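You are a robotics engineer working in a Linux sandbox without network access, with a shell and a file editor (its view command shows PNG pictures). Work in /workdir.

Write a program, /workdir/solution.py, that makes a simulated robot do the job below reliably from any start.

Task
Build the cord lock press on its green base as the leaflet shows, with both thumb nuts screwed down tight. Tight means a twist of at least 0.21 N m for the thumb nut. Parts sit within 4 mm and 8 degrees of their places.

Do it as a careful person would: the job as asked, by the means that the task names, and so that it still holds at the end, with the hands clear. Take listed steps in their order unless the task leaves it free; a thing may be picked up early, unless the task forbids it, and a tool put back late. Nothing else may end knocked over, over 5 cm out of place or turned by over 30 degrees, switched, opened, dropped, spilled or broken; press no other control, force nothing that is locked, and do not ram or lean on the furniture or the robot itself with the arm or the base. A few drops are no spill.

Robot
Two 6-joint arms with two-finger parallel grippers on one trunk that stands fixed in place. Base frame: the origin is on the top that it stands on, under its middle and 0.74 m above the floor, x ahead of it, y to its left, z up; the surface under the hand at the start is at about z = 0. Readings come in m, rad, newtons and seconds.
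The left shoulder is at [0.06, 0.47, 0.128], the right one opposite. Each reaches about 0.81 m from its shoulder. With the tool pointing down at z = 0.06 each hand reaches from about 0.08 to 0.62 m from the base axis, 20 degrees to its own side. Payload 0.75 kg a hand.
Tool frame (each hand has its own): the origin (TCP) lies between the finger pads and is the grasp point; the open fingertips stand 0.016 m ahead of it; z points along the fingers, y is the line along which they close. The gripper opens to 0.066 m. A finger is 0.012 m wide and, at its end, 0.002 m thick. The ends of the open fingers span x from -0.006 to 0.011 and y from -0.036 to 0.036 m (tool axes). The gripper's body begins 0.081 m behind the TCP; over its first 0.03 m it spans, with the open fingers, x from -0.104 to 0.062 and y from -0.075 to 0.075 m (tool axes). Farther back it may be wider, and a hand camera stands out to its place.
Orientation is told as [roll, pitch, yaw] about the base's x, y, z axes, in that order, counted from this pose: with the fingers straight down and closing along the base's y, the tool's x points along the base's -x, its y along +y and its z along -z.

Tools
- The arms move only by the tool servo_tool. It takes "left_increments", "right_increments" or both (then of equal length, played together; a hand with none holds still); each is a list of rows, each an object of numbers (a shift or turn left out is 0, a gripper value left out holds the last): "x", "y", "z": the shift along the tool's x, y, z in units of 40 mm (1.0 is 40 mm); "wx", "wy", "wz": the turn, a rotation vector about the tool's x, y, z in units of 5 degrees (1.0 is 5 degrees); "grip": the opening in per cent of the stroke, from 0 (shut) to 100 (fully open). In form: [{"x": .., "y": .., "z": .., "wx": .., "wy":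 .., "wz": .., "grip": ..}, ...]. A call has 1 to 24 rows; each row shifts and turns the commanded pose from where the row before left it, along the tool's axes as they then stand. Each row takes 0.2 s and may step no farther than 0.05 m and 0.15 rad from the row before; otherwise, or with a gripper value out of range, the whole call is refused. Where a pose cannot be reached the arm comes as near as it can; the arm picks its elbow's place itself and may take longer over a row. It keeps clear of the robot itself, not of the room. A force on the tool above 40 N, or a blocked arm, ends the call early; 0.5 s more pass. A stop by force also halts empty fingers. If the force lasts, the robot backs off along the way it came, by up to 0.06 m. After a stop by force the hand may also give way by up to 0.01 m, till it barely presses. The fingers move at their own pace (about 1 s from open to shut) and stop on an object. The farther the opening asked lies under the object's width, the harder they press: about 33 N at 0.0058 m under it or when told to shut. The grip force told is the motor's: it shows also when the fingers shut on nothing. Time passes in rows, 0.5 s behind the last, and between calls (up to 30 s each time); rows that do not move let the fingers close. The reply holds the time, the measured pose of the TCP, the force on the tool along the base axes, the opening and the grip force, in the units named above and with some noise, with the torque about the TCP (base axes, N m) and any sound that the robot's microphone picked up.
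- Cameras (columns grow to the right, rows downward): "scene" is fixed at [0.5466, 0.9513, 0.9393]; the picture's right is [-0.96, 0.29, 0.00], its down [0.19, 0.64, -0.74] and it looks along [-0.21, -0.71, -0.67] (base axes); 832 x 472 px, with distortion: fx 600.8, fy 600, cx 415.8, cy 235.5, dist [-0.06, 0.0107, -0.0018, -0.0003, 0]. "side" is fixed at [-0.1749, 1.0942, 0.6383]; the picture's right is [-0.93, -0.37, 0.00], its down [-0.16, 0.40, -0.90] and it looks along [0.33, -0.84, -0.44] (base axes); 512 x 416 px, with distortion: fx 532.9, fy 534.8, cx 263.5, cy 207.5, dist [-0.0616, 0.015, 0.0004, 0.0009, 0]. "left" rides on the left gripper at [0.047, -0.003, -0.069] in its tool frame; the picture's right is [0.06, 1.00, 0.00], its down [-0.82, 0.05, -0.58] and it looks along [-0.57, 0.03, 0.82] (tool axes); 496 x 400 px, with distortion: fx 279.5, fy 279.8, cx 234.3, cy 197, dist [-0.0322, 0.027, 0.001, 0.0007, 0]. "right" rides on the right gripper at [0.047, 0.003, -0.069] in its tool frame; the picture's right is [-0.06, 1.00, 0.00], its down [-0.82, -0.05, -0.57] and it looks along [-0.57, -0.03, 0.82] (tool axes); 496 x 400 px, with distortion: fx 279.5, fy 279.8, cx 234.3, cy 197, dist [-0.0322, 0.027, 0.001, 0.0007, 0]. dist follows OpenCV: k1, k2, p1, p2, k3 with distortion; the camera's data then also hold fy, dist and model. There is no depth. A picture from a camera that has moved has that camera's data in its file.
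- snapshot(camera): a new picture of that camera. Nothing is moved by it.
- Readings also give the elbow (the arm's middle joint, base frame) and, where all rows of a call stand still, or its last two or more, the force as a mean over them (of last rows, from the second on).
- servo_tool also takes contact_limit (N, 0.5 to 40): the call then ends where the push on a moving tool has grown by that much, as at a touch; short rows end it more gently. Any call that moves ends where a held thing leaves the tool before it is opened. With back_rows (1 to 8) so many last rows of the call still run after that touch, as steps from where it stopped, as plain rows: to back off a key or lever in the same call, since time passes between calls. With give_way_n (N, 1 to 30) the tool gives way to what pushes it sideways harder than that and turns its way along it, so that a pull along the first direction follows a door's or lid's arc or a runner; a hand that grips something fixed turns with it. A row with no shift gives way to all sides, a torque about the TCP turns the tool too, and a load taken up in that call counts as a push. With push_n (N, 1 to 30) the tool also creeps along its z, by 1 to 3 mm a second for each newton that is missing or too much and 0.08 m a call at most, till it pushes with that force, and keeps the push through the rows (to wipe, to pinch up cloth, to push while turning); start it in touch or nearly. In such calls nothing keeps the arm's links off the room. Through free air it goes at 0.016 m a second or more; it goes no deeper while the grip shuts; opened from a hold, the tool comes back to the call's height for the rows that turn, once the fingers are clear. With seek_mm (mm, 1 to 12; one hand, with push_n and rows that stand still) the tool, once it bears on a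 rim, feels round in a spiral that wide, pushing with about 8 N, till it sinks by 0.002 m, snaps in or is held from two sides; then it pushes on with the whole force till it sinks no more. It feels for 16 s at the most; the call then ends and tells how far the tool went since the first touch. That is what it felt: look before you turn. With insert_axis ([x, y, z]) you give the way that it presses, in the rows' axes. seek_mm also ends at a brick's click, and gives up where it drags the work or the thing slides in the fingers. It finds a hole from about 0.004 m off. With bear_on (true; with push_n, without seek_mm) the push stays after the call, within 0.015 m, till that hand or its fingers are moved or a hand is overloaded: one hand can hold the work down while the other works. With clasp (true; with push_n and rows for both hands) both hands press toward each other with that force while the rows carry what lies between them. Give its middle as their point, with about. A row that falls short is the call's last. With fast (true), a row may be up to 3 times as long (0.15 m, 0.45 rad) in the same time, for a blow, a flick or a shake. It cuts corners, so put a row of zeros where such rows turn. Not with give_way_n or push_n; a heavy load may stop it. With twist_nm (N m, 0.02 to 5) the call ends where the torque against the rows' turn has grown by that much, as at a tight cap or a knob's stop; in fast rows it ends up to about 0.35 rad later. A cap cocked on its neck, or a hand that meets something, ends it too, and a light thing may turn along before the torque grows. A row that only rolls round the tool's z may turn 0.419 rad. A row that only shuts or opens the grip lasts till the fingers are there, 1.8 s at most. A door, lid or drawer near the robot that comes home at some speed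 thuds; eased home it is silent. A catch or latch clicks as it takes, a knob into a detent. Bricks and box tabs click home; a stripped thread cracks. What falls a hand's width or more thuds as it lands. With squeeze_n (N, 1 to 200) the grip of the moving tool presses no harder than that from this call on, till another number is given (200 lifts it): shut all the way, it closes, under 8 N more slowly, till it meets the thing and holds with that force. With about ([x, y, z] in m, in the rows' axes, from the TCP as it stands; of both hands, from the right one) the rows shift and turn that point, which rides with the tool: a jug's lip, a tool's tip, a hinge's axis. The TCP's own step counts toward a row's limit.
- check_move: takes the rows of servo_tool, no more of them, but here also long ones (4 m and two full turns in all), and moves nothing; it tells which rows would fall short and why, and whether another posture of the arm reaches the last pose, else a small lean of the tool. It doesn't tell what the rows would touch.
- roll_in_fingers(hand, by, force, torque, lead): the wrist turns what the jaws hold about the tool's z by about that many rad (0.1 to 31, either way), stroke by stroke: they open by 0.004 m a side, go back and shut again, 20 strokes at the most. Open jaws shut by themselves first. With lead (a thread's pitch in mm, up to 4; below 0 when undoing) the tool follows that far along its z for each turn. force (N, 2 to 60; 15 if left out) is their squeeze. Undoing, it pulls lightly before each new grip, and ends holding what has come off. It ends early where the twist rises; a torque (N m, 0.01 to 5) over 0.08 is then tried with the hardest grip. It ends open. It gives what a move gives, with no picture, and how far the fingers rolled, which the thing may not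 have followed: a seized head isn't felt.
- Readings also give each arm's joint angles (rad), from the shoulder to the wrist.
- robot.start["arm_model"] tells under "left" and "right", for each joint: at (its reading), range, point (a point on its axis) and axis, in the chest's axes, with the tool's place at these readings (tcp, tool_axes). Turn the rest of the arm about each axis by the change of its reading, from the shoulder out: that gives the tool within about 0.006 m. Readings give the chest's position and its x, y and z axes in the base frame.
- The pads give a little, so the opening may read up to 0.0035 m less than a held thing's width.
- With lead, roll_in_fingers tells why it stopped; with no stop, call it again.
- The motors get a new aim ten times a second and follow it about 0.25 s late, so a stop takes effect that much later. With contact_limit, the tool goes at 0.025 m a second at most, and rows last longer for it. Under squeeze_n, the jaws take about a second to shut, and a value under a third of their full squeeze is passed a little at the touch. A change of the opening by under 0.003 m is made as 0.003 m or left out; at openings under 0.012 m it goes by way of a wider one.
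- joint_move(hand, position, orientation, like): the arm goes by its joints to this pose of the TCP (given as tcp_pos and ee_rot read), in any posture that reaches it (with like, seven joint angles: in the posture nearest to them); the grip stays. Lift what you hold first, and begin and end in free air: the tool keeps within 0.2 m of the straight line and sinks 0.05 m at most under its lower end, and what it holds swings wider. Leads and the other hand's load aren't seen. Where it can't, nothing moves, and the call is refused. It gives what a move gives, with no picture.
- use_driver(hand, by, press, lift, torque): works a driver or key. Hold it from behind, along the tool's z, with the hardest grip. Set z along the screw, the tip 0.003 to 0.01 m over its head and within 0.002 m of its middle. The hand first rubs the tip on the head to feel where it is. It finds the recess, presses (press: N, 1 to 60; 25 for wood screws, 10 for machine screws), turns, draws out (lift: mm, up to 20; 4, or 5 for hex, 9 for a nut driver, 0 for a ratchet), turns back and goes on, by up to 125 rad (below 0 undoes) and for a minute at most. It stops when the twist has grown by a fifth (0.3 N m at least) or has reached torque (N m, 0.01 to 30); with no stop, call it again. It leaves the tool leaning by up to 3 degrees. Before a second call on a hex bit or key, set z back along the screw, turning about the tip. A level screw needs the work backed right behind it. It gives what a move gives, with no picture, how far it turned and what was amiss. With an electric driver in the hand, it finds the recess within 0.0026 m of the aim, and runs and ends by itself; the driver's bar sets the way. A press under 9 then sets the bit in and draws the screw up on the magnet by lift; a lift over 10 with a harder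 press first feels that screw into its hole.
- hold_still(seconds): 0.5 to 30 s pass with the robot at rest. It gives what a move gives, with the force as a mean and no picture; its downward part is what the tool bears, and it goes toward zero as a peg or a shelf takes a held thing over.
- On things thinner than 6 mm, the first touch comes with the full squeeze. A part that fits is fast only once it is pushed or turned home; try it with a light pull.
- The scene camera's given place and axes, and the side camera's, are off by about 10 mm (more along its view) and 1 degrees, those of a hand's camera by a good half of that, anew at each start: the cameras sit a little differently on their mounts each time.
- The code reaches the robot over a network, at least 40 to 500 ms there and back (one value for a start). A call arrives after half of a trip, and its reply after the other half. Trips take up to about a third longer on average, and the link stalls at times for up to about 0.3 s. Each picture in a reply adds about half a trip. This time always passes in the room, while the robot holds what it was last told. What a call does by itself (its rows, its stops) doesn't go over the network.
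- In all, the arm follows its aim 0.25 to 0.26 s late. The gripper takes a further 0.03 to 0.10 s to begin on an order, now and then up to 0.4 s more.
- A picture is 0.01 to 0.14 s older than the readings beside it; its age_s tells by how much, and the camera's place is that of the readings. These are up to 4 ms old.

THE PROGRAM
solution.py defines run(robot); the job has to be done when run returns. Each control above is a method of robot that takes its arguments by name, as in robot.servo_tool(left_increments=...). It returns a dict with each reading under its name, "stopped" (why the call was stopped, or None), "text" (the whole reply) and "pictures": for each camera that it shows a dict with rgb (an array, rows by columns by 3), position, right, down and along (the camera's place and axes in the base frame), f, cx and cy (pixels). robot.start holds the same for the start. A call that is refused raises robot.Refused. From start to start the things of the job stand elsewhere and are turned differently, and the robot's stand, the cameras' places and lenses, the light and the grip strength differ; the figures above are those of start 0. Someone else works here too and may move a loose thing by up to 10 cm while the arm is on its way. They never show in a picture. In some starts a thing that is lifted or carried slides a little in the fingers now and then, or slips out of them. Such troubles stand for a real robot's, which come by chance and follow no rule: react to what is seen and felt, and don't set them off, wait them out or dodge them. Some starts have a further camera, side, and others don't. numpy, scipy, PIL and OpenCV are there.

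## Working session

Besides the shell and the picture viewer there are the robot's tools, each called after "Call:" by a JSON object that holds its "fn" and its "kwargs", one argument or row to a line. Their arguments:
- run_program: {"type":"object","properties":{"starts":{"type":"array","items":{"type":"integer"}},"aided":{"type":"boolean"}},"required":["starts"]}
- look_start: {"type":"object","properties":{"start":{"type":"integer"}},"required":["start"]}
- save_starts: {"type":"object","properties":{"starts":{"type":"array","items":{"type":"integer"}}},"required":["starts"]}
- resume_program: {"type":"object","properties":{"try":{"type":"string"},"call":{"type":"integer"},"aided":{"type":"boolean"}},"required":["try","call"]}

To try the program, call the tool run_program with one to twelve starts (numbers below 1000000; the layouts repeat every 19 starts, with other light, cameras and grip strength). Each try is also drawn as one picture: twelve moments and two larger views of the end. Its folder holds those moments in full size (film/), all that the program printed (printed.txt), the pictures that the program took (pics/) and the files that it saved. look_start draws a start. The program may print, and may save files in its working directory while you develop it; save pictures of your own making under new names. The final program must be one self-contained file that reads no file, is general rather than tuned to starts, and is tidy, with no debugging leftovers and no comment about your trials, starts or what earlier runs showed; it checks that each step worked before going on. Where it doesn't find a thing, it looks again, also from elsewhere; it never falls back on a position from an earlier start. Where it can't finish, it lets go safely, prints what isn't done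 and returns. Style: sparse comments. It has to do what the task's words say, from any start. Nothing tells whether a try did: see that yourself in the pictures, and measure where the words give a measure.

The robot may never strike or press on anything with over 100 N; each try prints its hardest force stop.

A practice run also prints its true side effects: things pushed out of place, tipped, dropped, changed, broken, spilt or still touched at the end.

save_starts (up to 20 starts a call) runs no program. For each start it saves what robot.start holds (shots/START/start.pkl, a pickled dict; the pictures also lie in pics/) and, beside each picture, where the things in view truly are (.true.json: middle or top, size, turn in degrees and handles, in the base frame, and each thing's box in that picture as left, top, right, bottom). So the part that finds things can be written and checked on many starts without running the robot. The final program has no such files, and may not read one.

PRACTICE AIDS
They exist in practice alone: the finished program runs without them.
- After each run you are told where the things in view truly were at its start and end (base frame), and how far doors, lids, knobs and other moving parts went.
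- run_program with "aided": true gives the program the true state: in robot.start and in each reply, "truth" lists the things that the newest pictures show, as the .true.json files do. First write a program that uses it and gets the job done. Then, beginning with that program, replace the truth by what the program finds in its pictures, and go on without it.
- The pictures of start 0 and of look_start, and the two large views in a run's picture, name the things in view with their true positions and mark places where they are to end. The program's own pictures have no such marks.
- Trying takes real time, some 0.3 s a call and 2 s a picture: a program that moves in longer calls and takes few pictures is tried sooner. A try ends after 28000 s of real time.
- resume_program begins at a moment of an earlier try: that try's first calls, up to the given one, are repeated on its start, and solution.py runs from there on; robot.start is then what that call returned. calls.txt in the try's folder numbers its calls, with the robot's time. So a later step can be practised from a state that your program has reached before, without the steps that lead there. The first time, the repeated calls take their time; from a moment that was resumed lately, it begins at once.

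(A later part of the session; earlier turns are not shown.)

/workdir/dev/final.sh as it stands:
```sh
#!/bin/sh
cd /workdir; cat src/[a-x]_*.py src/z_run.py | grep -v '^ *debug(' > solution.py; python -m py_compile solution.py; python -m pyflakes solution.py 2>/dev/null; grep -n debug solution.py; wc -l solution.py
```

```bash
cd /workdir; cat src/g_job.py | sed -n 1,520p
```

```text
# ---------------------------------------------------------------- the job

SURVEY = [(0.30, 0.16, 0.28, 0, 0), (0.37, 0.10, 0.24, -20, 5), (0.36, 0.22, 0.26, -70, -5),
          (0.25, 0.13, 0.25, -95, 0), (0.22, 0.12, 0.25, -140, -10), (0.25, 0.26, 0.25, -150, -10),
          (0.17, 0.16, 0.27, -25, -10), (0.25, 0.30, 0.27, 25, -10), (0.37, 0.33, 0.26, 5, 0),
          (0.33, 0.41, 0.27, -55, 0)]
REST = (0.29, 0.43, 0.27, 0, 0)
TIP_HEIGHT = {NEST: 12, COLLAR: 7, SPRING: 14, PLATE: 2, PUNCH: 29.5, BAR: 3, NUT: 4}
DROPS = {NEST: (0, 0.003), COLLAR: (0, 0.007, 0.014, 0.021), PUNCH: (0.003, 0.007)}
YAWS = np.arange(-180, 180, 15) * DEG
TILTS = {UPRIGHT: (-10, 0, 10, 20, 30), LYING: (-110, -90, -70, -45, -35, 45, 55, 70, 90, 110),
         INVERTED: (-135, -125, 135, 145, 180)}
HOVER = 45 * MM
POST_TOP = 134 * MM
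PITCH, NUT_FREE, NUT_NEAR = 1.25 * MM, 124.5 * MM, 123.2 * MM
TIGHT = 0.29


@dataclass(eq=False)
class Seat:
    """Where a part belongs on the base, and the height at which its foot enters."""
    kind: Kind
    x: float
    z: float
    entry: float
    part: Thing = None
    tight: bool = False


def seats_in_order():
    plan = [(NEST, POCKETS, 14, 22), (COLLAR, POSTS, 22, 134), (SPRING, POSTS, 42, 134),
            (PLATE, [0], 87, 134), (PUNCH, POCKETS, 70, 98), (BAR, [0], 108, 134), (NUT, POSTS, 129, 134)]
    return [Seat(kind, x * MM, z * MM, entry * MM) for kind, places, z, entry in plan for x in places]


def outlook(side, x, y, z, yaw, tilt):
    s = -SIDES[side]
    return tool_pose((x, s * y, z), s * yaw * DEG, tilt * DEG)


def grasp(kind, tilt=0.0):
    """The tool's pose on a part, with the fingers closing across it and tilted against its axis."""
    if abs(tilt) < 32 * DEG:
        height = MM * (TIP_HEIGHT[kind] + 5 * np.cos(tilt) + 5.5 * abs(np.sin(tilt)))
    else:
        height = (kind.body.low + kind.body.high) / 2 + MM
    if abs(tilt) > 120 * DEG:
        height = min(height, kind.height - 9 * MM)
    return tool_pose((0, 0, height), 0, tilt) @ pose((-2 * MM * (tilt != 0), 0, -11.5 * MM))


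def holds(kind, rest):
    """The tool's poses on a resting part; a lying one can also be taken by its ends."""
    found = [grasp(kind, tilt * DEG) for tilt in TILTS[rest]]
    if rest == LYING:
        found += [pose((0, 0, kind.height / 2), rot(0, 0, swing) @ rot(0, np.pi / 2, 0) @ rot(0, 0, roll))
                  @ up(-14.5 * MM) for swing in (-0.35, 0, 0.35) for roll in (-np.pi / 2, np.pi / 2)]
    return found


def tilt_of(hold):
    return np.arccos(np.clip(-hold[2, 2], -1, 1))


def rest_after(hold):
    """The nearest to upright that a part so held can be put down."""
    return int(tilt_of(hold) > 62 * DEG) + int(tilt_of(hold) > 155 * DEG)


def off_the_table(T):
    return T[2, 2] < -0.5 and apply(T, HAND)[:, 2].min() > 4 * MM


def for_release(kind, hold):
    """A hold, tilted about the part as little as lets the hand put it down."""
    middle, rest = pose(apply(inv(hold), (0, 0, kind.height / 2))), rest_after(hold)
    for angle in sorted(np.arange(-30, 31, 3) * DEG, key=abs):
        tilted = hold @ middle @ pose(axes=rot(0, angle, 0)) @ inv(middle)
        if any(off_the_table(up(-3 * MM) @ resting(kind, rest) @ turn @ tilted) for turn in turns(kind, rest)):
            return tilted
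    return hold


def width(kind, hold=DOWN):
    return kind.height if abs(hold[2, 1]) > 0.7 else 2 * kind.body.ry


def turns(kind, rest=UPRIGHT):
    """Moves that leave a resting part looking the same and its y axis level."""
    spins = [flat(0, 0, yaw) for yaw in (YAWS if kind.round and rest != LYING else (0, np.pi))]
    if rest == LYING and kind in REVERSIBLE:
        spins += [spin @ resting(kind, INVERTED) for spin in spins]
    return spins


class Job:
    def __init__(self, robot):
        self.link = Link(robot)
        self.arms = {side: Arm(self.link, side) for side in SIDES}
        self.world, self.base = Map({side: nominal_mount(side) for side in SIDES}), None
        self.seats = seats_in_order()
        self.clutter, self.scenery = np.zeros((0, 2)), {}
        self.attempt, self.failed = None, []
        self.tours, self.last_view = 0, None
        self.away = set(SIDES)

    def all_of(self, kind):
        return [thing for thing in self.world.things if thing.kind is kind]

    def held(self, side):
        return next((thing for thing in self.world.things if thing.parent == side), None)

    def obstacles(self, *without):
        things = [thing for thing in self.world.things if thing not in without and thing.parent not in SIDES]
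        return Obstacles(things, self.world, self.clutter)

    # ---- moving

    def tool(self, side):
        return self.world.tool(side, self.arms[side].joints)

    def in_hand(self, thing):
        return self.world.mount[thing.parent] @ thing.local

    def travel(self, side, T, opening=None):
        for other in self.away - {side}:
            self.travel_alone(other, outlook(other, *REST))
        self.away = {side}
        self.travel_alone(side, T, opening)

    def travel_alone(self, side, T, opening=None):
        arm, load, offsets = self.arms[side], self.held(side), self.world.offsets[side]
        points = hand_points(max(arm.opening, opening or 0))
        if load:
            points = np.vstack([points, apply(self.in_hand(load), thing_points(load.kind))])
        path = route(side, arm.joints + offsets, self.world.joints(side, T) + offsets, points, self.obstacles())
        arm.move([q - offsets for q in path], opening, pace=0.7 if load else 1.0)

    def reach(self, side, T, **tolerances):
        self.arms[side].trim(self.world.joints(side, T), **tolerances)

    def slide(self, side, T, stride=20 * MM):
        """Goes straight to a pose nearby in short moves, each set right by the readings."""
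        start = self.tool(side)
        change = gap(start, T)
        count = int(norm(change[:3]) / stride) + 1
        for n in range(1, count + 1):
            self.arms[side].nudge(self.world.joints(side, start @ step(change * n / count)))

    def rise(self, side, height):
        self.slide(side, up(height) @ self.tool(side), 25 * MM)

    def lower(self, side, T, stride=10 * MM, force=10):
        """Goes down the upright line to a pose, or until the hand bears on something with a force."""
        arm = self.arms[side]

        def left():
            return self.tool(side)[2, 3] - T[2, 3]

        for height in np.linspace(left(), 0, max(int(left() / stride), 0) + 2)[1:]:
            for _ in range(4):
                arm.nudge(self.world.joints(side, up(height) @ T))
                if left() < height + 2.5 * MM or arm.push > force:
                    break
            debug('catch', side, up(height) @ T)
            if left() > height + 4 * MM or arm.push > force:
                return

    # ---- looking

    def look(self, side, *wanted):
        """Takes a picture and refines the map by it; tells of each wanted thing if it is there."""
        world, view = self.world, self.arms[side].picture()
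        world.enter(view)
        self.last_view, load, seen = view, self.held(side), {}
        if load:
            seen[load] = self.follow(load, view, self.slip_cov(load), 100)
        for thing in wanted:
            if thing not in seen:
                seen[thing] = self.follow(thing, view, self.push_cov(thing), 36)
        for thing in world.things:
            if thing not in seen and thing.parent not in SIDES and world.in_view(thing, view)[2, 3] < 0.33:
                seen[thing] = self.follow(thing, view, self.push_cov(thing) / 9)
        debug('look', view, seen, wanted)
        return [seen[thing] for thing in wanted]

    def follow(self, thing, view, drift, at_most=0):
        """Measures a thing that may have shifted a little or, failing that, a good deal."""
        self.world.loosen(thing, drift)
        seen = self.world.measure(thing, view)
        if seen is False and at_most:
            self.world.loosen(thing, at_most * drift)
            seen = self.world.measure(thing, view)
            if not seen:
                self.world.loosen(thing, -at_most * drift)
        return seen

    def slip_cov(self, thing):
        by_tool = adjoint(inv(self.in_hand(thing)) @ up(10 * MM))
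        return by_tool @ spread(0.5 * MM, 0.1 * MM, 0.5 * MM, 0.003, 0.015, 0.003) @ by_tool.T

    @staticmethod
    def push_cov(thing):
        if thing.kind is DRAWING:
            return np.zeros((6, 6))
        return level_cov(thing.kind, thing.local, 0.15 * MM if thing.parent else MM, 0)

    def tour(self):
        """Pictures of the whole table from both hands, from other places each time."""
        views = []
        shift = np.sin(self.tours * np.array([1.0, 0.55, 0, 2.1, 0])) ** 2 * (0.03, -0.03, 0, 20, 0)
        self.tours += 1
        for side, arm in self.arms.items():
            for n, place in enumerate(SURVEY):
                self.travel(side, outlook(side, *(place + shift)), 0.03 if n == 3 else FULL_OPENING)
                views.append(arm.picture())
        return views

    def close_ups(self, kind, T):
        """Pictures of a place from up to four sides."""
        views, obstacles, points = [], self.obstacles(), hand_points(FULL_OPENING)
        x, y, _ = middle_of(kind, T)
        for yaw in heading(T) + np.arange(4) * np.pi / 2:
            poses = [flat(x, y, yaw + aside) @ tool_pose((-back, 0, z), 0, tilt) for aside in (0, -0.5, 0.5)
                     for back, z, tilt in ((0.05, 0.09, 0), (0.07, 0.07, 0.3), (0.07, 0.16, 0))]
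            score, side, P = best((min(self.ease(side, P, 0, points, obstacles), 0.7) - 0.02 * n
                                   + 0.2 * (side in self.away), side, P)
                                  for side in SIDES for n, P in enumerate(poses))
            if score > 0.4:
                self.travel(side, P, FULL_OPENING)
                self.look(side)
                views.append(self.last_view)
        self.world.ready(views)
        return views

    def calibrate(self, views):
        """Starts the map with the cameras' places on the hands, the arms' errors and the base."""
        own = {side: [view for view in views if view.side == side] for side in ('right', 'left')}
        mounts = {side: fit_fingers(own[side], nominal_mount(side)) for side in SIDES}
        Map(mounts).ready(views)
        for T in hints(views, BASE, 2):
            world = Map(mounts)
            base = world.add(BASE, T, guess_cov(BASE, T, 14 * MM))
            for one_arm in own.values():
                world.align(base, one_arm)
                world.refine(one_arm)
            world.reopen()
            world.refine(views)
            debug('calibrated', [round(float(rate(world, one_arm, base)[0]), 2) for one_arm in own.values()])
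            if min(rate(world, one_arm, base)[0] for one_arm in own.values()) > 0.62:
                self.world, self.base = world, base
                return
        raise Trouble('the base was not found')

    def survey(self):
        """Finds the base and everything that stands loose anew."""
        views = self.tour()
        if self.base is None:
            self.calibrate(views)
            self.discover(views)
            self.world.refine(views)
        self.recognise(views)
        self.review_seats(views)
        self.discover(views)
        self.world.refine(views)
        self.clutter = find_clutter(self.world, views)
        parts = [thing for thing in self.world.things if thing.kind in PARTS]
        for kind in PARTS:
            if kind.round and kind not in self.scenery and not lacking(self.world, kind):
                self.scenery[kind] = lures(views, kind, parts)
        debug('survey', views)

    def recognise(self, views):
        """Keeps in the map what the views still show in its place."""
        world = self.world
        world.ready(views)
        loose = [thing for thing in world.things if thing.parent is None and thing.kind not in (BASE, DRAWING)]
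        for thing in loose:
            world.forget(thing)
        if not locate_base(world, views, self.base):
            raise Trouble('the base was not found')
        world.refine(views)
        for thing in loose:
            _, score, T = try_guess(world, views, thing.kind, thing.local, 1.5 * MM)
            debug('kept', thing.kind.name, score)
            if convincing(thing.kind, score - 0.1):
                world.add(thing.kind, T, guess_cov(thing.kind, T, 2 * MM))
        world.reopen()
        world.refine(views)

    def review_seats(self, views):
        """Notes parts of the top layer that are gone, and lost parts that fell into place."""
        world, filled = self.world, [seat for seat in self.seats if seat.part]
        for seat in filled:
            if seat.kind is filled[-1].kind:
                score, support = rate(world, views, seat.part)
                debug('review', seat.kind.name, score, support)
                if support and score < 0.52:
                    world.forget(seat.part)
                    seat.part = None
        empty = [seat for seat in self.seats if not seat.part]
        for seat in empty:
            if self.tours > 1 and seat.kind is empty[0].kind and lacking(world, seat.kind):
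                support, score, _ = try_guess(world, views, seat.kind, self.seat_pose(seat), 0.5 * MM)
                debug('review empty', seat.kind.name, score, support)
                if score > 0.72:
                    self.enter_seat(world.add(seat.kind, np.eye(4), np.eye(6)), seat, np.eye(4))

    def discover(self, views):
        """Adds to the map the things that it lacks; what may have fallen is looked at closely first."""
        world, fallen = self.world, self.tours > 1
        for score, suspicion, T, kind in candidates(world, views, self.scenery, fallen):
            taken = any(overlap(kind, T, thing.kind, thing.local) for thing in world.things if thing.parent is None)
            if taken or not lacking(world, kind):
                continue
            if fallen and kind.round and convincing(kind, score + 0.12):
                close = self.close_ups(kind, T)
                if len(close) > 1:
                    score, T = best_guess(world, close, kind, flat(*middle_of(kind, T)[:2]), True)
                    score -= suspicion
            debug('found', kind, score, T, suspicion)
            if convincing(kind, score):
                world.add(kind, T, guess_cov(kind, T, 2 * MM))

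    # ---- planning

    def ease(self, side, T, height, points, obstacles):
        """How well the hand can work at a pose and up to a height above it; near 0 it barely can."""
        if not off_the_table(T):
            return -1.0
        joints = np.array([inverse(side, up(h) @ T) for h in (0, height)])
        room = min(map(joint_room, joints))
        if room < 0 or np.abs(joints[0] - joints[1]).max() > 1.5:
            return -1.0
        clear = obstacles.clearance(apply(T, points))
        failures = sum(hand == side and norm(gap(T, B) / np.repeat([0.02, 0.3], 3)) < 1 for hand, B in self.failed)
        if clear < 2 * MM:
            return 10 * (clear + 4 * MM) - 0.01 * failures
        clear = (clear + obstacles.clearance(apply(up(8 * MM) @ T, points))) / 2
        return 0.06 + (min(clear / 0.012, 1.0) * min(0.5 + room / 0.5, 1.0) + clear) * 0.6 ** failures

    def best_pick(self, side, kind, T, hold, obstacles):
        """The ease of taking a part that rests at T, and the turn of the part that gives it."""
        points = hand_points(width(kind, hold) + 14 * MM)
        return best((self.ease(side, T @ turn @ hold, HOVER, points, obstacles), turn)
                    for turn in turns(kind, rest_of(T)))

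    def seat_pose(self, seat):
        if seat.kind is PUNCH:
            return self.world.where(self.all_of(PLATE)[0]) @ pose((seat.x, 0, -17.2 * MM))
        return self.world.where(self.base) @ pose((seat.x, 0, seat.z))

    def best_place(self, side, seat, hold):
        """The ease and the turn of a part on its seat, and how far above the seat it is let go."""
        obstacles, points = self.obstacles(), hand_points(width(seat.kind) + 8 * MM)
        options = []
        for turn in turns(seat.kind):
            T = self.seat_pose(seat) @ turn @ hold
            outward = -unit(T[:2, 0]) @ self.world.where(self.base)[:2, 0] * np.sign(seat.x)
            for drop in DROPS.get(seat.kind, (0,)):
                score = self.ease(side, up(drop) @ T, seat.entry - seat.z + 8 * MM - drop, points, obstacles)
                options.append((score * (1 - 25 * drop - 0.12 * outward), turn, drop))
                if score > 0.55:
                    break
        return best(options)

    def best_seat(self, side, kind, hold):
        if tilt_of(hold) > (1 if kind is NUT else 60) * DEG:
            return -1.0, None
        return best((self.best_place(side, seat, hold)[0], seat)
                    for seat in self.seats if seat.kind is kind and not seat.part)

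    def takers(self, kind, rest):
        """Hands and holds that bring a part nearer to its seat from a way of resting."""
        options = [(side, hold) for side in SIDES for hold in holds(kind, rest)]
        if rest != UPRIGHT:
            return [(side, hold) for side, hold in options if rest_after(hold) < rest]
        return [max(options, key=lambda o: self.best_seat(o[0], kind, o[1])[0] - 0.4 * tilt_of(o[1]))]

    def best_spot(self, side, thing, hold):
        """A free place on the table to put a part down; the score is positive if its way can go on from there."""
        kind, rest, obstacles = thing.kind, rest_after(hold), self.obstacles(thing)
        here = (self.tool(side) if thing.parent else thing.local)[:2, 3]
        points, body, takers = hand_points(width(kind, hold) + 10 * MM), thing_points(kind), self.takers(kind, rest)
        yaws = YAWS[::2] if rest == LYING else [0] if kind.round else YAWS[:12:2]
        places = [(x, y) for x in np.arange(0.14, 0.46, 0.025) for y in np.arange(-0.35, 0.36, 0.025)]
        options, dead_ends = [], []
        for place in sorted(places, key=lambda place: norm(place - here)):
            for T in (flat(*place, yaw) @ resting(kind, rest) for yaw in yaws):
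                room = obstacles.clearance(apply(T, body), 0.04)
                if room < 0.02 or len(options) > 20 + 5 * len(yaws):
                    continue
                score, turn = best((self.ease(side, T @ turn @ hold, HOVER, points, obstacles), turn)
                                   for turn in turns(kind, rest))
                if score > 0.35:
                    dead_ends.append((-norm(place - here), T @ turn))
                    score = min(score, max(self.best_pick(hand, kind, T, grip, obstacles)[0] for hand, grip in takers))
                if score > 0.35:
                    options.append((score + 10 * room - norm(place - here), T @ turn))
        return best(options or dead_ends)

    def advance(self, kind):
        """Fits a part of a kind or, if no hand can as it rests, puts it down in a better way."""
        loose = [thing for thing in self.all_of(kind) if thing.parent is None]
        if not loose:
            raise Trouble(f'no {kind.name} was found')
        direct, indirect = [], []
        for rest in {rest_of(thing.local) for thing in loose}:
            for side, hold in ((side, hold) for side in SIDES for hold in holds(kind, rest)):
                placing, seat = self.best_seat(side, kind, hold)
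                for thing in (thing for thing in loose if rest_of(thing.local) == rest):
                    picking, turn = self.best_pick(side, kind, thing.local, hold, self.obstacles(thing))
                    plan = side, thing, turn, hold
                    if min(picking, placing) > 0.3:
                        score = min(picking, placing) + 0.3 * (picking + placing) - 0.4 * tilt_of(hold)
                        direct.append((score, plan, seat))
                    if picking > 0:
                        gain = (rest - rest_after(hold)) * (picking > 0.3) - 0.2 * (width(kind, hold) != width(kind))
                        slant = 1 + (thing.local @ turn @ hold)[2, 2]
                        indirect.append((picking * (1 - slant) + gain, plan))
        if direct:
            _, plan, seat = best(direct)
            self.pick(*plan)
            return self.place(*plan[:2], seat)
        for _, (side, thing, turn, hold) in sorted(indirect, key=lambda option: -option[0])[:6]:
            if self.best_spot(side, thing, hold)[0] > 0:
                self.pick(side, thing, turn, hold)
                return self.put_down(side, thing)
        raise Trouble(f'no hand can bring a {kind.name} to its place')

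    # ---- handling

    def pick(self, side, thing, turn, hold):
        arm, kind, span = self.arms[side], thing.kind, width(thing.kind, hold)
        self.world.attach(thing, None, thing.local @ turn, guess_cov(kind, thing.local @ turn, MM))
        debug('pick', side, kind.name, thing.local[:2, 3], rest_of(thing.local), round(tilt_of(hold) / DEG), span)

        def at(height):
            return up(height) @ thing.local @ hold

        self.attempt = side, at(0)
        self.travel(side, at(HOVER), span + 14 * MM)
        if not all(self.look(side, thing)):
            raise Trouble(f'the {kind.name} is not where it was')
        clear = apply(thing.local, thing_points(kind))[:, 2].max() - apply(at(0), FINGER)[:, 2].min() + 6 * MM
        self.slide(side, at(clear))
        self.reach(side, at(clear), sideways=1.2 * MM, upward=3 * MM)
        self.slide(side, at(0), 12 * MM)
        if not all(self.look(side, thing)):
            raise Trouble(f'the {kind.name} is not between the fingers')
        self.reach(side, at(0), sideways=0.8 * MM, upward=1.5 * MM)
        before = inv(self.tool(side)) @ thing.local
        arm.grip(0.0)
        debug('gripped', arm.opening, arm.read('finger_force'))
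        if abs(arm.opening + 1.5 * MM - span) > 3.5 * MM:
            raise Trouble(f'the fingers did not close on the {kind.name}')
        before[1, 3] -= 0.7 * middle_of(kind, before)[1]
        self.world.attach(thing, side, inv(self.world.mount[side]) @ before,
                          spread(MM, MM, 0.3 * MM, 0.01, 0.01, 0.01))
        self.rise(side, HOVER)
        if not all(self.look(side, thing)):
            raise Trouble(f'the {kind.name} did not come up with the hand')
        self.attempt = None

    def put_down(self, side, thing):
        kind, arm = thing.kind, self.arms[side]
        spot = self.best_spot(side, thing, for_release(kind, inv(self.in_hand(thing))))[1:]
        if not spot:
            raise Trouble(f'there is no room to put the {kind.name} down')
        debug('spot', spot[0][:2, 3], rest_of(spot[0]))

        def at(height):
            return up(height) @ spot[0] @ for_release(kind, inv(self.in_hand(thing)))

        self.travel(side, at(HOVER))
        self.look(side, thing)
        self.slide(side, at(8 * MM))
        self.reach(side, at(8 * MM), sideways=2 * MM, upward=3 * MM)
        self.lower(side, at(-2 * MM), 6 * MM)
        arm.grip(arm.opening + 14 * MM)
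        self.world.attach(thing, None, spot[0], guess_cov(kind, spot[0], 1.5 * MM))
        self.rise(side, HOVER)
        if not all(self.look(side, thing)):
            raise Trouble(f'the {kind.name} does not rest as it was put')

    def enter_seat(self, thing, seat, turn):
        cov = spread(0.6 * MM, 0.6 * MM, 0.6 * MM, 0.003, 0.003, 1e-5 if thing.kind.round else 0.008)
        self.world.attach(thing, self.base, pose((seat.x, 0, seat.z)) @ turn, cov)
        seat.part = thing

    def sight_base(self, side, thing, above, anchors):
        """Looks past the held part at what it is to go on."""
        ahead = unit(above[:3, 0] * (-1, -1, 0))
        aside = np.cross((0, 0, 1), ahead)
        shifts = [(-60, 0)] * thing.kind.round + [(-30, y * sign) for y in (50, 90) for sign in (1, -1)]
        sightings = 0
        for along, across in shifts:
            T = pose(MM * (along * ahead + across * aside)) @ above
            if joint_room(inverse(side, T)) > -0.05 and sightings < 2 - thing.kind.round:
                self.travel(side, T)
                sightings += all(self.look(side, *anchors))
        if not sightings:
            raise Trouble('the base is not where it was')

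    def place(self, side, thing, seat):
        arm, kind = self.arms[side], thing.kind
        score, turn, drop = self.best_place(side, seat, inv(self.in_hand(thing)))
        debug('place', seat.x, score, heading(turn), drop)
        if score < 0.05:
            raise Trouble(f'the {kind.name} sits badly in the fingers')
        anchors = [self.base] + (self.all_of(PLATE) if kind is PUNCH else [])

        def at(z):
            return up(z - seat.z) @ self.seat_pose(seat) @ turn @ inv(self.in_hand(thing))

        def foot():
            return self.tool(side)[2, 3] - at(0)[2, 3]

        def goes_in(force):
            end = seat.z + (-2 * MM if kind is NUT else drop)
```

```bash
cd /workdir; cat src/g_job.py | sed -n 520,760p; cat src/z_run.py
```

```text
            end = seat.z + (-2 * MM if kind is NUT else drop)
            for z, stride in ((max(seat.entry - 22 * MM, end), 6 * MM), (end, 18 * MM)):
                self.lower(side, at(z), stride, force)
                if z == end:
                    self.look(side, thing)
                    return foot() < min(end + 4.5 * MM, seat.entry - 2.5 * MM)
                if foot() > z + 4 * MM:
                    return False

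        self.sight_base(side, thing, at(POST_TOP + 15 * MM), anchors)
        self.travel(side, at(seat.entry + 20 * MM))
        self.attempt = side, at(seat.z + drop)
        for force in (10, 10, 14, 18):
            self.slide(side, at(seat.entry + 6 * MM))
            self.reach(side, at(seat.entry + 6 * MM), sideways=1 * MM, upward=3 * MM)
            if not self.look(side, thing, *(anchors if kind.round else ()))[0]:
                raise Trouble(f'the {kind.name} is no longer in the fingers')
            self.reach(side, at(seat.entry + 5 * MM))
            if goes_in(force):
                break
            debug('retry', foot())
            self.rise(side, seat.entry + 6 * MM - foot())
        else:
            raise Trouble(f'the {kind.name} does not go in')
        self.attempt = None
        if kind is NUT:
            arm.roll(max(arm.rolled, min(arm.rolled + 2, self.swing(side, self.seat_pose(seat))[1])))
            self.enter_seat(thing, seat, turn)
            self.run_down(side, thing, NUT_NEAR)
            return self.leave_nut(side)
        arm.grip(width(kind) + 10 * MM)
        self.enter_seat(thing, seat, turn)
        self.world.loosen(thing, spread(0, 0, 1.5 * MM, 0.01, 0.01, 0))
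        self.rise(side, max(HOVER, seat.entry - seat.z))
        self.look(side, thing, self.base)
        match = self.world.match(thing, self.last_view)
        debug('seated', thing, gap(pose((seat.x, 0, seat.z)) @ turn, thing.local), match and match.score)
        self.enter_seat(thing, seat, turn)
        if match and match.score < 0.62:
            raise Trouble(f'the {kind.name} does not sit in its place')

    # ---- the nuts

    def swing(self, side, T):
        """The wrist's angles between which the hand can turn a nut at T."""
        q, obstacles = self.world.joints(side, T @ grasp(NUT)), self.obstacles()
        runs = [[]]
        for angle in np.arange(-2.4, 2.41, 0.1):
            q[5] = SIDES[side] * angle
            if obstacles.clearance(apply(self.world.tool(side, q), HAND)) > 12 * MM:
                runs[-1].append(angle)
            else:
                runs.append([])
        run = max(runs, key=len) or [0.0, 0.5]
        return run[0], run[-1]

    def at_nut(self, side, nut, angle):
        q = self.world.joints(side, self.world.where(nut) @ grasp(NUT))
        q[5] = SIDES[side] * angle
        return self.world.tool(side, q)

    def go_to_nut(self, seat):
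        """Brings the better placed hand round a nut on its post."""
        nut = seat.part
        side = max(SIDES, key=lambda side: self.best_place(side, seat, grasp(NUT))[0])
        first = self.swing(side, self.world.where(nut))[0]

        def at(rise):
            return up(rise) @ self.at_nut(side, nut, first)

        self.travel(side, at(HOVER), width(NUT) + 14 * MM)
        if not self.look(side, self.base, nut)[1]:
            raise Trouble('the nut is not where it was')
        self.slide(side, at(16 * MM))
        self.reach(side, at(16 * MM), sideways=1.5 * MM, upward=3 * MM)
        self.slide(side, at(0), 10 * MM)
        return side

    def leave_nut(self, side):
        self.arms[side].grip(width(NUT) + 14 * MM)
        self.rise(side, HOVER)

    def open_at(self, side, nut, angle):
        """Lets go of a nut, turns the wrist to an angle and looks where the nut is now."""
        arm = self.arms[side]
        arm.grip(width(NUT) + 14 * MM)
        backward = angle < arm.rolled
        arm.roll(angle)
        if backward or not arm.wrist_drags:
            arm.wrist_drags.append(abs(arm.twist))
        self.world.loosen(self.base, level_cov(BASE, self.base.local, 1.5 * MM, 0))
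        self.world.loosen(nut, spread(0, 0, 0.4 * MM, 0, 0, 0))
        if not self.look(side, self.base, nut)[1]:
            raise Trouble('the nut is not between the fingers')

    def close_on(self, side, nut, angle, off_axis=0.5 * MM):
        arm, lag = self.arms[side], self.arms[side].lag
        self.reach(side, self.at_nut(side, nut, angle) @ pose((-off_axis, 0, 0)), sideways=0.9 * MM, upward=1.8 * MM)
        arm.relax(lag)
        arm.grip(0.0)
        if abs(arm.opening - width(NUT)) > 3 * MM:
            raise Trouble('the fingers did not close on the nut')

    def run_down(self, side, nut, height=0.0):
        """Turns a nut stroke by stroke, down to a height or until it resists."""
        arm = self.arms[side]
        first, last = self.swing(side, self.world.where(nut))
        for _ in range(int(80 / (last - first)) + 4):
            self.open_at(side, nut, first)
            if nut.local[2, 3] < height:
                return
            self.close_on(side, nut, first)
            try:
                arm.roll(last, 0.3 if nut.local[2, 3] > NUT_FREE else 0.1, twist_nm=0.14)
                resists = arm.net_twist > 0.14
            except Stopped:
                debug('stop', self.link.state['stopped'])
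                resists = True
            debug('stroke', arm.rolled - first, arm.twist, arm.wrist_drags[-1], nut.local[2, 3])
            nut.local = nut.local @ up(-PITCH * (arm.rolled - first) / (2 * np.pi))
            if resists and nut.local[2, 3] < NUT_FREE:
                return
        raise Trouble('the nut does not come down')

    def back_off(self, side, nut):
        first, last = self.swing(side, self.world.where(nut))
        start = min(first + 1.3, last)
        self.open_at(side, nut, start)
        self.close_on(side, nut, start, 1.5 * MM)
        self.arms[side].roll(first, 0.1)
        debug('backed')

    def wring(self, side, nut):
        """Twists a nut in small steps, past a corner if the fingers slide; gives the most it withstood."""
        arm, most = self.arms[side], 0.0
        first = self.swing(side, self.world.where(nut))[0]
        self.open_at(side, nut, first)
        self.close_on(side, nut, first, 2 * MM)
        start = self.tool(side)
        for _ in range(16):
            arm.roll(arm.rolled + 0.05)
            debug('twist', arm.twist, arm.opening, gap(self.tool(side), start)[0])
            most = max(most, arm.net_twist)
            if most > TIGHT + 0.04 or abs(gap(self.tool(side), start)[0]) > 6 * MM:
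                break
        arm.roll(arm.rolled - 0.04)
        return most

    def tighten(self, seat):
        side, twist = self.go_to_nut(seat), 1.0 if seat.tight else 0.0
        for _ in range(10):
            if twist < 0.14:
                self.run_down(side, seat.part)
            twist = self.wring(side, seat.part)
            seat.tight = twist > TIGHT
            if seat.tight:
                return self.leave_nut(side)
        raise Trouble('the nut does not come tight')

    # ---- the whole

    def get_clear(self):
        """Brings the hands up and empty out of whatever they were doing."""
        for side in list(self.away):
            arm, load = self.arms[side], self.held(side)
            if load and arm.opening < width(load.kind, inv(self.in_hand(load))) - 6 * MM:
                self.world.forget(load)
                load = None
            if not load and self.tool(side)[2, 3] < 0.2:
                arm.grip(min(arm.opening + 10 * MM, FULL_OPENING))
            if self.tool(side)[2, 3] < 0.2:
                self.rise(side, min(0.2 - self.tool(side)[2, 3], 0.12))
            if load:
                self.put_down(side, load)

    def assemble(self):
        for _ in range(3 * len(self.seats)):
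            debug('checkpoint', self)
            empty = [seat for seat in self.seats if not seat.part]
            if not empty:
                return
            self.advance(empty[0].kind)
        raise Trouble('the parts get no nearer to their places')

    def fasten(self):
        """Brings both nuts down on the bar before either is tightened, so that it stays level."""
        one, other = (seat for seat in self.seats if seat.kind is NUT)
        for seat in (other, one):
            if seat.part.local[2, 3] > NUT_FREE:
                side = self.go_to_nut(seat)
                self.run_down(side, seat.part, NUT_NEAR)
                self.leave_nut(side)
        if not other.tight:
            side = self.go_to_nut(one)
            self.run_down(side, one.part)
            self.back_off(side, one.part)
            self.leave_nut(side)
            one.tight = False
        for seat in (other, one, other):
            self.tighten(seat)

    def build(self):
        self.get_clear()
        self.survey()
        self.assemble()
        self.fasten()

    def withdraw(self):
        self.get_clear()
        for side in list(self.away):
            self.travel(side, outlook(side, *REST))

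    def persist(self, work, tries):
        for _ in range(tries):
            try:
                return work()
            except (Trouble, np.linalg.LinAlgError) as trouble:
                print(f'Setback: {trouble}.')
                debug('trouble', trouble)
                self.failed += [self.attempt] if self.attempt else []
                self.attempt = None

    def undone(self):
        missing = [f'a {seat.kind.name} is not fitted' for seat in self.seats if not seat.part]
        return missing + ['a nut is not tight' for seat in self.seats
                          if seat.kind is NUT and seat.part and not seat.tight]


def run(robot):
    job = Job(robot)
    try:
        job.persist(job.build, 20)
    finally:
        job.persist(job.withdraw, 3)
        undone = job.undone()
        print(f"Not done: {'; '.join(undone)}." if undone else 'The press is built and both nuts are tight.')
```

```bash
cd /workdir; cat src/e_arm.py src/f_room.py; cat dev/hooks.py; cat dev/x3.py; cat dev/build.sh
```

```text
# ---------------------------------------------------------------- moving an arm

SAG = np.array([0, 0.016, 0.010, 0, 0, 0])
FRICTION = np.array([3.5, 9, 8, 2, 3, 4]) * 1e-3
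MOST_LAG = np.array([25, 35, 35, 25, 25, 25]) * 1e-3
FREE_LAG = np.array([12, 22, 20, 12, 14, 18]) * 1e-3
FULL_OPENING = 0.066


class Stopped(Trouble):
    """The robot ended a move early; its motors then aim at where it is."""


class Link:
    """The robot, with its latest readings."""

    def __init__(self, robot):
        self.robot, self.state = robot, robot.start

    def call(self, control, **arguments):
        try:
            reply = getattr(self.robot, control)(**arguments)
        except self.robot.Refused as refusal:
            raise Trouble(f'the robot refused: {refusal}') from refusal
        if 'clock' in reply:
            self.state = reply
        return reply


class Arm:
    """Moves in joint readings: command is the motors' aim, strain how they lean on their friction."""

    def __init__(self, link, side):
        self.link, self.side = link, side
        self.command = self.joints - SAG
        self.strain = np.zeros(6)
        self.wrist_drags = []

    def read(self, name):
        return self.link.state[f'{self.side}_{name}']

    @property
    def joints(self):
        """The joint readings, steadied by the reading of the tool's pose."""
        q = np.delete(self.read('joint angles'), 2)
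        axes = Rotation.from_euler('xyz', self.read('ee_rot')).as_matrix() @ DOWN
        miss = gap(forward(self.side, q), pose(self.read('tcp_pos'), axes))
        J = jacobian(self.side, q)
        weighted = J.T * np.repeat([0.3 * MM, 0.001], 3) ** -2.0
        return q + np.linalg.solve(weighted @ J + np.eye(6) / 0.0005 ** 2, weighted @ miss)

    @property
    def opening(self):
        return self.read('width')

    def picture(self):
        reply = self.link.call('snapshot', camera=self.side)
        return View(self.side, reply['pictures'][self.side], self.joints, self.opening)

    def row(self, start, end):
        change = gap(forward(self.side, start), forward(self.side, end))
        values = np.r_[change[:3] / 0.04, change[3:] / (5 * DEG)].round(9).tolist()
        return dict(zip(('x', 'y', 'z', 'wx', 'wy', 'wz'), values))

    def play(self, commands, opening=None, **options):
        """One row for each command."""
        for start in range(0, len(commands), 24):
            aims = np.array([self.command, *commands[start:start + 24]])
            rows = [self.row(a, b) for a, b in zip(aims, aims[1:])]
            if opening is not None:
                rows[0]['grip'] = float(np.clip(100 * opening / FULL_OPENING, 0, 100))
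            reply = self.link.call('servo_tool', **{f'{self.side}_increments': rows}, **options)
            if reply['stopped']:
                self.command, self.strain = self.joints, np.zeros(6)
                raise Stopped(f"the {self.side} arm {reply['stopped']}")
            self.command = aims[-1]
            for change in np.diff(aims, axis=0):
                self.strain = np.clip(self.strain + change / FRICTION, -1, 1)

    def eased(self, path, pace=1.0):
        """Commands along a path of joint readings that start and end gently."""
        corners = np.array([self.command] + [q - SAG for q in path])
        dense = np.vstack([np.linspace(a, b, 8, endpoint=False) for a, b in zip(corners, corners[1:])]
                          + [corners[-1]])
        poses = [forward(self.side, q) for q in dense]
        gaps = np.array([gap(a, b) for a, b in zip(poses, poses[1:])])
        way = np.r_[0, np.cumsum(np.maximum(norm(gaps[:, :3]) / 0.04, norm(gaps[:, 3:]) / 0.13) + 1e-6)]
        rows = int(way[-1] / pace) + 3
        speeds = np.minimum(np.minimum(np.arange(rows) + 1, rows - np.arange(rows)), 3)
        marks = np.cumsum(speeds) / speeds.sum() * way[-1]
        return list(np.stack([np.interp(marks, way, c) for c in dense.T], 1))

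    def move(self, path, opening=None, pace=1.0):
        self.play(self.eased(path, pace), opening)
        level = self.joints - SAG
        self.command = np.clip(self.command, level - FREE_LAG, level + FREE_LAG)

    def nudge(self, goal):
        """A short move that allows for friction; the light wrist makes up for the heavy joints."""
        q = self.joints
        change = goal - q
        left_over = change[:3] * (np.abs(change[:3]) < (0.0012, 0.003, 0.005))
        J = np.kron(np.eye(2), forward(self.side, q)[:3, :3]) @ jacobian(self.side, q)
        level = J[[0, 1, 5]]
        change += np.r_[-left_over, np.linalg.solve(level[:, 3:], level[:, :3] @ left_over)]
        change[3:] *= np.abs(change[3:]) > 0.0012
        start = self.command + FRICTION * (np.sign(change) - self.strain) * (change != 0)
        rows = int(max(norm(J[:3] @ change) / (5 * MM), norm(J[3:] @ change) / 0.03)) + 1
        end = start + change
        end = np.clip(end, goal - SAG - MOST_LAG, goal - SAG + MOST_LAG)
        self.play(list(np.linspace(start, end, rows + 1)[1:]))

    def miss(self, goal):
        """How far the tool is from a goal: sideways, upward and turned."""
        here, there = forward(self.side, self.joints), forward(self.side, goal)
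        off = here[:3, 3] - there[:3, 3]
        return norm(off[:2]), off[2], norm(gap(here, there)[3:])

    def trim(self, goal, sideways=0.5 * MM, upward=2.2 * MM):
        """Nudges until the tool is near enough, asking less the longer it takes."""
        for leeway in np.linspace(1, 3, 17):
            if max(np.abs(self.miss(goal)) / (sideways, upward, 0.012)) < leeway:
                break
            self.nudge(goal)
        debug('trim', round(8 * leeway - 8), *self.miss(goal))

    @property
    def lag(self):
        return self.command - self.joints

    def relax(self, lag):
        """Takes the strain of nudging out of the heavy joints, which would else creep on."""
        self.play([np.r_[(self.joints + lag)[:3], self.command[3:]]])

    def grip(self, opening):
        self.play([self.command], opening)

    def roll(self, angle, rate=0.4, **options):
        """Turns the last joint alone, to an angle counted clockwise."""
        end = np.r_[self.command[:5], SIDES[self.side] * angle]
        rows = int(abs(end[5] - self.command[5]) / rate) + 1
        self.play(list(np.linspace(self.command, end, rows + 1)[1:]), **options)

    @property
    def rolled(self):
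        return SIDES[self.side] * self.command[5]

    @property
    def push(self):
        return self.read('contact_force')[2]

    @property
    def twist(self):
        """The torque against a clockwise turn, the wrist's friction included."""
        return -np.dot(self.read('ft_torque'), forward(self.side, self.joints)[:3, 2])

    @property
    def net_twist(self):
        return self.twist - max(np.median(self.wrist_drags), 0.08)


# ---------------------------------------------------------------- keeping clear

def lattice(xs, ys, zs):
    axes = [np.linspace(a, b, int(np.ceil((b - a) / 12)) + 1) for a, b in (xs, ys)]
    return MM * np.stack(np.meshgrid(*axes, zs), -1).reshape(-1, 3)


FINGER = np.vstack([lattice((low, high), (0, thick), [z]) for z, low, high, thick in (
    (16.5, -4, 8, 3), (8, -5, 10, 6), (0, -6, 11, 9), (-10, -8, 13, 13), (-20, -10, 16, 16),
    (-32, -12, 19, 21), (-46, -20, 28, 24), (-60, -20, 31, 36))])
HAND = np.vstack([
    lattice((-27, 27), (-75, 75), [-81]), lattice((-27, -27), (-75, 75), [-95, -108]),
    lattice((27, 27), (-75, 75), [-95, -108]), lattice((47, 63), (-8, 8), [-70, -88]),
    lattice((27, 47), (-6, 6), [-81]), lattice((25, 25), (-25, 25), [-130, -155, -180]),
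    *(lattice((x, x), (-26, 26), [0.23 * x - 74]) for x in range(-35, -110, -8)),
    lattice((-110, -110), (-22, 22), [-125, -145])])


def hand_points(opening):
    finger = FINGER + (0, opening / 2, 0)
    return np.vstack([finger, finger * (1, -1, 1), HAND])


def thing_points(kind):
    return outline(kind.solids, np.array([1.0, 0, 0]))[0][::3]


class Obstacles:
    """Upright rounded blocks (x, y, yaw, half length, half width, rounding, top)."""

    def __init__(self, things, world, clutter):
        blocks = [(0, 0, 0, 0, 0, 0.052, 0.045), (-0.008, 0, 0, 0, 0, 0.032, 1.0)]
        for side in SIDES:
            x, y, _ = shoulder(side)
            blocks += [(x, y, 0, 0, 0, 0.105, 0.03), (x, y, 0, 0, 0, 0.07, 0.4), (0, 2.2 * y, 0, 2, 0.49, 0, 1)]
        blocks += [(x, y, 0, 0, 0, 5 * MM, 0.04) for x, y in clutter]
        for thing in things:
            blocks += self.of_thing(thing.kind, world.where(thing))
        self.blocks = np.array(blocks)

    @staticmethod
    def of_thing(kind, T):
        if kind is DRAWING:
            foot = T @ inv(DRAWING_POSE)
            return [(*apply(foot, (-0.35, (z - 0.056) * 0.51 + 0.1, 0))[:2], heading(foot), 0.47, 0.1, 0, z)
                    for z in np.arange(0.02, 0.29, 0.02)]
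        blocks = []
        for s in kind.solids:
            ends = apply(T, [(s.x, 0, s.low), (s.x, 0, s.high)])
            axis = ends[1] - ends[0]
            if s.form == 'box':
                blocks.append((*ends[1, :2], heading(T), s.rx, s.ry, 0, ends[:, 2].max()))
            else:
                top = ends[:, 2].max() + s.rx * norm(unit(axis)[:2])
                blocks.append((*ends.mean(0)[:2], np.arctan2(axis[1], axis[0]), norm(axis[:2]) / 2, 0, s.rx, top))
        return blocks

    def clearance(self, points, most=0.03):
        middle = points[:, :2].mean(0)
        b = self.blocks
        b = b[(norm(b[:, :2] - middle) - b[:, 3:6].sum(1) < norm(points[:, :2] - middle).max() + most)
              & (b[:, 6] > points[:, 2].min() - most)]
        if not len(b):
            return most
        x, y, yaw, half_length, half_width, rounding, top = b.T
        points = points[points[:, 2] < top.max() + most]
        dx, dy = points[:, :1] - x, points[:, 1:2] - y
        along = np.abs(dx * np.cos(yaw) + dy * np.sin(yaw)) - half_length
        across = np.abs(dy * np.cos(yaw) - dx * np.sin(yaw)) - half_width
        beside = np.hypot(np.maximum(along, 0), np.maximum(across, 0)) - rounding
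        beside += np.minimum(np.maximum(along, across), 0)
        above = points[:, 2:] - top
        distance = np.where((beside > 0) & (above > 0), np.hypot(beside, above), np.maximum(beside, above))
        return min(distance.min(), most)


def raised(side, T, height, swing):
    """Joint angles for a pose lifted to a height, as much nearer or farther as the arm needs."""
    outward = unit((T[:3, 3] - shoulder(side)) * (1, 1, 0))
    axes = rot(*(swing * np.cross(outward, (0, 0, 1)))) @ T[:3, :3]
    for inward in sorted(np.arange(-0.15, 0.2, 0.01), key=abs):
        q = inverse(side, pose((*(T[:2, 3] - inward * outward[:2]), max(height, T[2, 3])), axes))
        if q[2] > JOINT_LOW[2] and elbow_room(q) > 0:
            break
    return np.clip(q, JOINT_LOW, JOINT_HIGH)


def route(side, start, goal, points, obstacles):
    """Joint angles to pass through: the lowest way that keeps a safe distance, else the nearest to it."""
    def room(q):
        placed = apply(forward(side, q), points)
        return min(obstacles.clearance(placed), placed[:, 2].min())

    A, B = forward(side, start), forward(side, goal)
    ends = [(A, room(start)), (B, room(goal))]
    paths = [[start, goal]] + [[start, raised(side, A, height, swing), raised(side, B, height, swing), goal]
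                               for height in (0.11, 0.16, 0.2, 0.24) for swing in (0, 0.3)]
    chosen, least = None, np.inf
    for path in paths:
        short = 0.0
        for a, b in zip(path, path[1:]):
            for q in np.linspace(a, b, int(np.abs(b - a).max() / 0.04) + 2)[1:]:
                place = forward(side, q)[:3, 3]
                wanted = min(0.025, *(c - 2 * MM + 0.2 * norm(place - T[:3, 3]) for T, c in ends))
                short = max(short, wanted - room(q))
                if short >= least:
                    break
        if short < least:
            chosen, least = path[1:], short
        if short <= 0:
            break
    debug('route', side, len(chosen), least)
    return chosen


import os, traceback, copy, resource
LOG=open('log.txt','w'); TAP=[None]; JOB=[None]
def say(*a): print(f'[{TAP[0].n if TAP[0] else 0}]',*a,file=LOG,flush=True)
KINDS={k.name:k for k in list(NAMES.values())+[DRAWING]}
class Pk(pickle.Pickler):
    def persistent_id(s,o):
        if isinstance(o,Kind): return ('k',o.name)
        if isinstance(o,Link): return ('l',)
        if isinstance(o,type) and o.__name__ in('Thing','Seat','Map','Arm','Job','View','Match'): return ('c',o.__name__)
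def dump(o):
    if isinstance(o,Kind): return ('K',o.name)
    return o
def freeze(job):
    memo={}
    def f(o):
        if isinstance(o,Kind): return {'__k':o.name}
        if isinstance(o,Link): return {'__l':1}
        if isinstance(o,View): return {'__v':dict(side=o.side,pic=dict(rgb=cv2.imencode('.jpg',o.rgb,[1,95])[1],f=o.focal[0],fy=o.focal[1],cx=o.centre[0],cy=o.centre[1],dist=o.dist),joints=o.joints,opening=o.opening,camera=o.camera,free=np.packbits(o.free>0))}
        if o is job.scenery and o:
            if len(o)!=len(NSC): NSC[:]=o; pickle.dump({k.name:v for k,v in o.items()},open('ck/scenery.pk','wb'))
            return {'__s':1}
        if type(o).__name__ in('Thing','Seat','Map','Arm','Job'):
            if id(o) not in memo:
                memo[id(o)]={'__c':type(o).__name__}; memo[id(o)]['d']={k:f(v) for k,v in o.__dict__.items()}
            return memo[id(o)]
        if isinstance(o,dict): return {k:f(v) for k,v in o.items()}
        if isinstance(o,list): return [f(v) for v in o]
        return o
    return f(job)
def thaw(d,link,folder=None):
    memo={}
    def f(o):
        if isinstance(o,dict):
            if '__k' in o: return KINDS[o['__k']]
            if '__l' in o: return link
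            if '__v' in o:
                o=o['__v']; v=View(o['side'],dict(o['pic'],rgb=cv2.imdecode(o['pic']['rgb'],1)),o['joints'],o['opening']); v.camera=o['camera']; v.free=np.unpackbits(o['free']).reshape(v.free.shape).astype(np.float32); return v
            if '__s' in o:
                if not folder: return {}
                return {KINDS[k]:v for k,v in pickle.load(open(folder+'/scenery.pk','rb')).items()}
            if '__c' in o:
                if id(o) not in memo:
                    c=globals()[o['__c']]; x=memo[id(o)]=c.__new__(c); x.__dict__.update({k:f(v) for k,v in o['d'].items()})
                return memo[id(o)]
            return {k:f(v) for k,v in o.items()}
        if isinstance(o,list): return [f(v) for v in o]
        return o
    return f(d)
def truth_of(kind,p):
    c=[t for t in TAP[0].truth or [] if NAMES.get(t['name']) is kind]
    return min(c,key=lambda t:norm(np.array(t['centre'])-p)) if c else None
def debug(tag,*a):
    job=JOB[0]
    if resource.getrusage(0).ru_maxrss>520e3: raise MemoryError('dev guard')
    if tag=='rated': return
    if tag=='kept':
        if a[1]<.8: say('kept',a[0],round(a[1],2))
        return
    if tag=='found':
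        if job.tours>1 and a[1]>.5: k,sc,T,su=a; c=middle_of(k,T); tr=truth_of(k,c); say('FOUND',k.name,round(sc,2),round(su,2),c*1e3,'rest',rest_of(T),T[:3,2],tr and (tr['centre'],tr['yaw'],tr['tilt']))
        return
    if tag=='checkpoint':
        os.makedirs('ck',exist_ok=True); a[0].last_view=None; pickle.dump(freeze(a[0]),open(f'ck/{TAP[0].n}.pkl','wb')); say('CHECKPOINT t=%.0f real=%.0f mem=%d'%(job.link.state['clock'],time.time()-T0,resource.getrusage(0).ru_maxrss//1024)); return
    if tag=='look':
        view,seen,wanted=a; os.makedirs('ov',exist_ok=True); cv2.imwrite(f'ov/{TAP[0].n:04d}.jpg',show(job.world,view,1.5)); out=[]
        for t in wanted:
            s=f'{t.kind.name}={seen.get(t)}'
            if t.parent in SIDES: H=job.in_hand(t); s+=f' hand {H[:3,3]*1e3} axis {H[:3,2]/DEG}'
            else:
                W=job.world.where(t); tr=truth_of(t.kind,W[:3,3]); s+=f' {W[:3,3]*1e3}'+(f' {heading(W)/DEG:.1f}' if not t.kind.round else '')+(f" T{tr['centre']} {tr['yaw']} {tr.get('tilt','')}" if tr else '')
            out.append(s)
        say('look',*out,'missing:',[t.kind.name for t,v in seen.items() if v is False]); return
    if tag=='survey':
        seen={}
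        for sh in TAP[0].shots[-20:]:
            for t in sh['truth'] or []:
                if t['name'] in NAMES and t['name']!='press base': seen[(t['name'],*np.round(t['centre'],2))]=t
        out=[]; used=set()
        for th in job.world.things:
            if th.parent is None and th.kind not in(DRAWING,BASE):
                c=middle_of(th.kind,th.local); m=[k for k,t in seen.items() if NAMES[t['name']] is th.kind and norm(np.array(t['centre'])-c)<.012]
                used|=set(m)
                if not m and seen: out.append(f'FALSE {th.kind.name} {c}')
        out+=[f"UNFOUND {t['name']} {t['centre']} yaw {t['yaw']} tilt {t.get('tilt')}" for k,t in seen.items() if k not in used and t['centre'][2]<.026]
        say('survey',len(job.world.things),'clutter',len(job.clutter),*out); return
    if tag=='trouble':
        say('TROUBLE',a[0]); TROUBLES.append(1)
        if len(TROUBLES)>MAXT: raise KeyError('too many')
        return
    if tag=='trim': say('  trim n=%d'%a[0],np.array(a[1:])*1e3); return
    if tag=='catch':
        side,T=a; say('  at',(job.tool(side)[:3,3]-T[:3,3])*1e3,'F',job.arms[side].read('contact_force'),'lag',(job.arms[side].command+SAG-job.arms[side].joints)*1e3); return
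    if tag=='seated': say('SEATED',a[0].kind.name,a[1]*1e3,a[2] and round(a[2],2)); return
    say(tag,*[round(float(x),4) if isinstance(x,(float,np.floating)) else x for x in a])
T0=time.time(); TROUBLES=[]; NSC=[]; MAXT=6
def dev_job(robot,resume=None):
    tap=TAP[0]=Tap(robot)
    if resume:
        job=thaw(pickle.load(open(resume,'rb')),Link(tap),os.path.dirname(resume)); tap.n=int(os.path.basename(resume)[:-4])
        fresh=Job(tap)
        for a,b in zip(fresh.seats,job.seats): a.part=b.part; a.tight=getattr(b,'tight',False)
        job.seats=fresh.seats
        for k,v in fresh.__dict__.items(): job.__dict__.setdefault(k,v)
        for side in SIDES:
            for k,v in fresh.arms[side].__dict__.items(): job.arms[side].__dict__.setdefault(k,v)
    else: job=Job(tap)
    JOB[0]=job; return job
def run(robot):
    job=dev_job(robot,globals().get('RESUME'))
    try:
        job.persist(job.build,20); job.persist(job.withdraw,3)
    except Exception:
        say(traceback.format_exc())
    say('END',sum(bool(s.part) for s in job.seats),[s.tight for s in job.seats[-2:]],'troubles',len(TROUBLES),'t=%.0f real=%.0f cpu=%.0f'%(job.link.state['clock'],time.time()-T0,time.process_time()))
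    TAP[0].save()
#!/bin/sh
# build.sh [extra files]: solution.py = program sections + extras
cd /workdir; cat src/[a-x]_*.py "$@" > solution.py; python -m py_compile solution.py
```

```bash
cd /workdir; export OMP_NUM_THREADS=1; sed -i 's/if n==.press base.: job.base.local=flat(c\[0\],c\[1\],yaw\*DEG)/if n=="press base": job.base=job.world.add(BASE,flat(c[0],c[1],yaw*DEG),np.eye(6))/' dev/e8.py; dev/final.sh; cat dev/lib.py | head -30; cd dev; (timeout 500 python e8.py 0 3 24 > /tmp/a.txt 2>&1 &) ; timeout 500 python e8.py 7 10 31; sleep 5; cat /tmp/a.txt
```

```text
2042 solution.py
import glob,pickle,time,sys
exec(compile(''.join(open(f).read() for f in sorted(glob.glob('/workdir/src/[a-x]_*.py'))),'/workdir/dev/all.py','exec'))
open('/workdir/dev/all.py','w').write(''.join(open(f).read() for f in sorted(glob.glob('/workdir/src/[a-x]_*.py'))))
exec(open('/workdir/src/y_tools.py').read())
7 r0 l30 r30 l30 r30 r0 l10 r0 r0d3 r0d3 r0d7 r0 r0 r0e0.61 8s
10 r0 r10d3 r20 l30 r0d7 l0 [l0:1.1>U] r0 l20 r0d3 r0d3 r10d3 r10 r0 r0 15s
31 l0 [l145:1.1>L] [l55:1.1>U] l20 [l55:0.6>U] l20 l45 l45d7 r0 l35 l0 r0d3 l20d3 r55d7 l30 l0 r0 19s
0 l0 l20 l20 l30 l30 l0 l20 l0 r0d3 l0d3 r0d3 r30 r0 [r0:1.1>U] l0 18s
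3 r0 r20 r20 l30 r30 r0 l10 l20 r0d3 r10d3 r10d3 [r0:0.3>U] r0 r0 r0 11s
```

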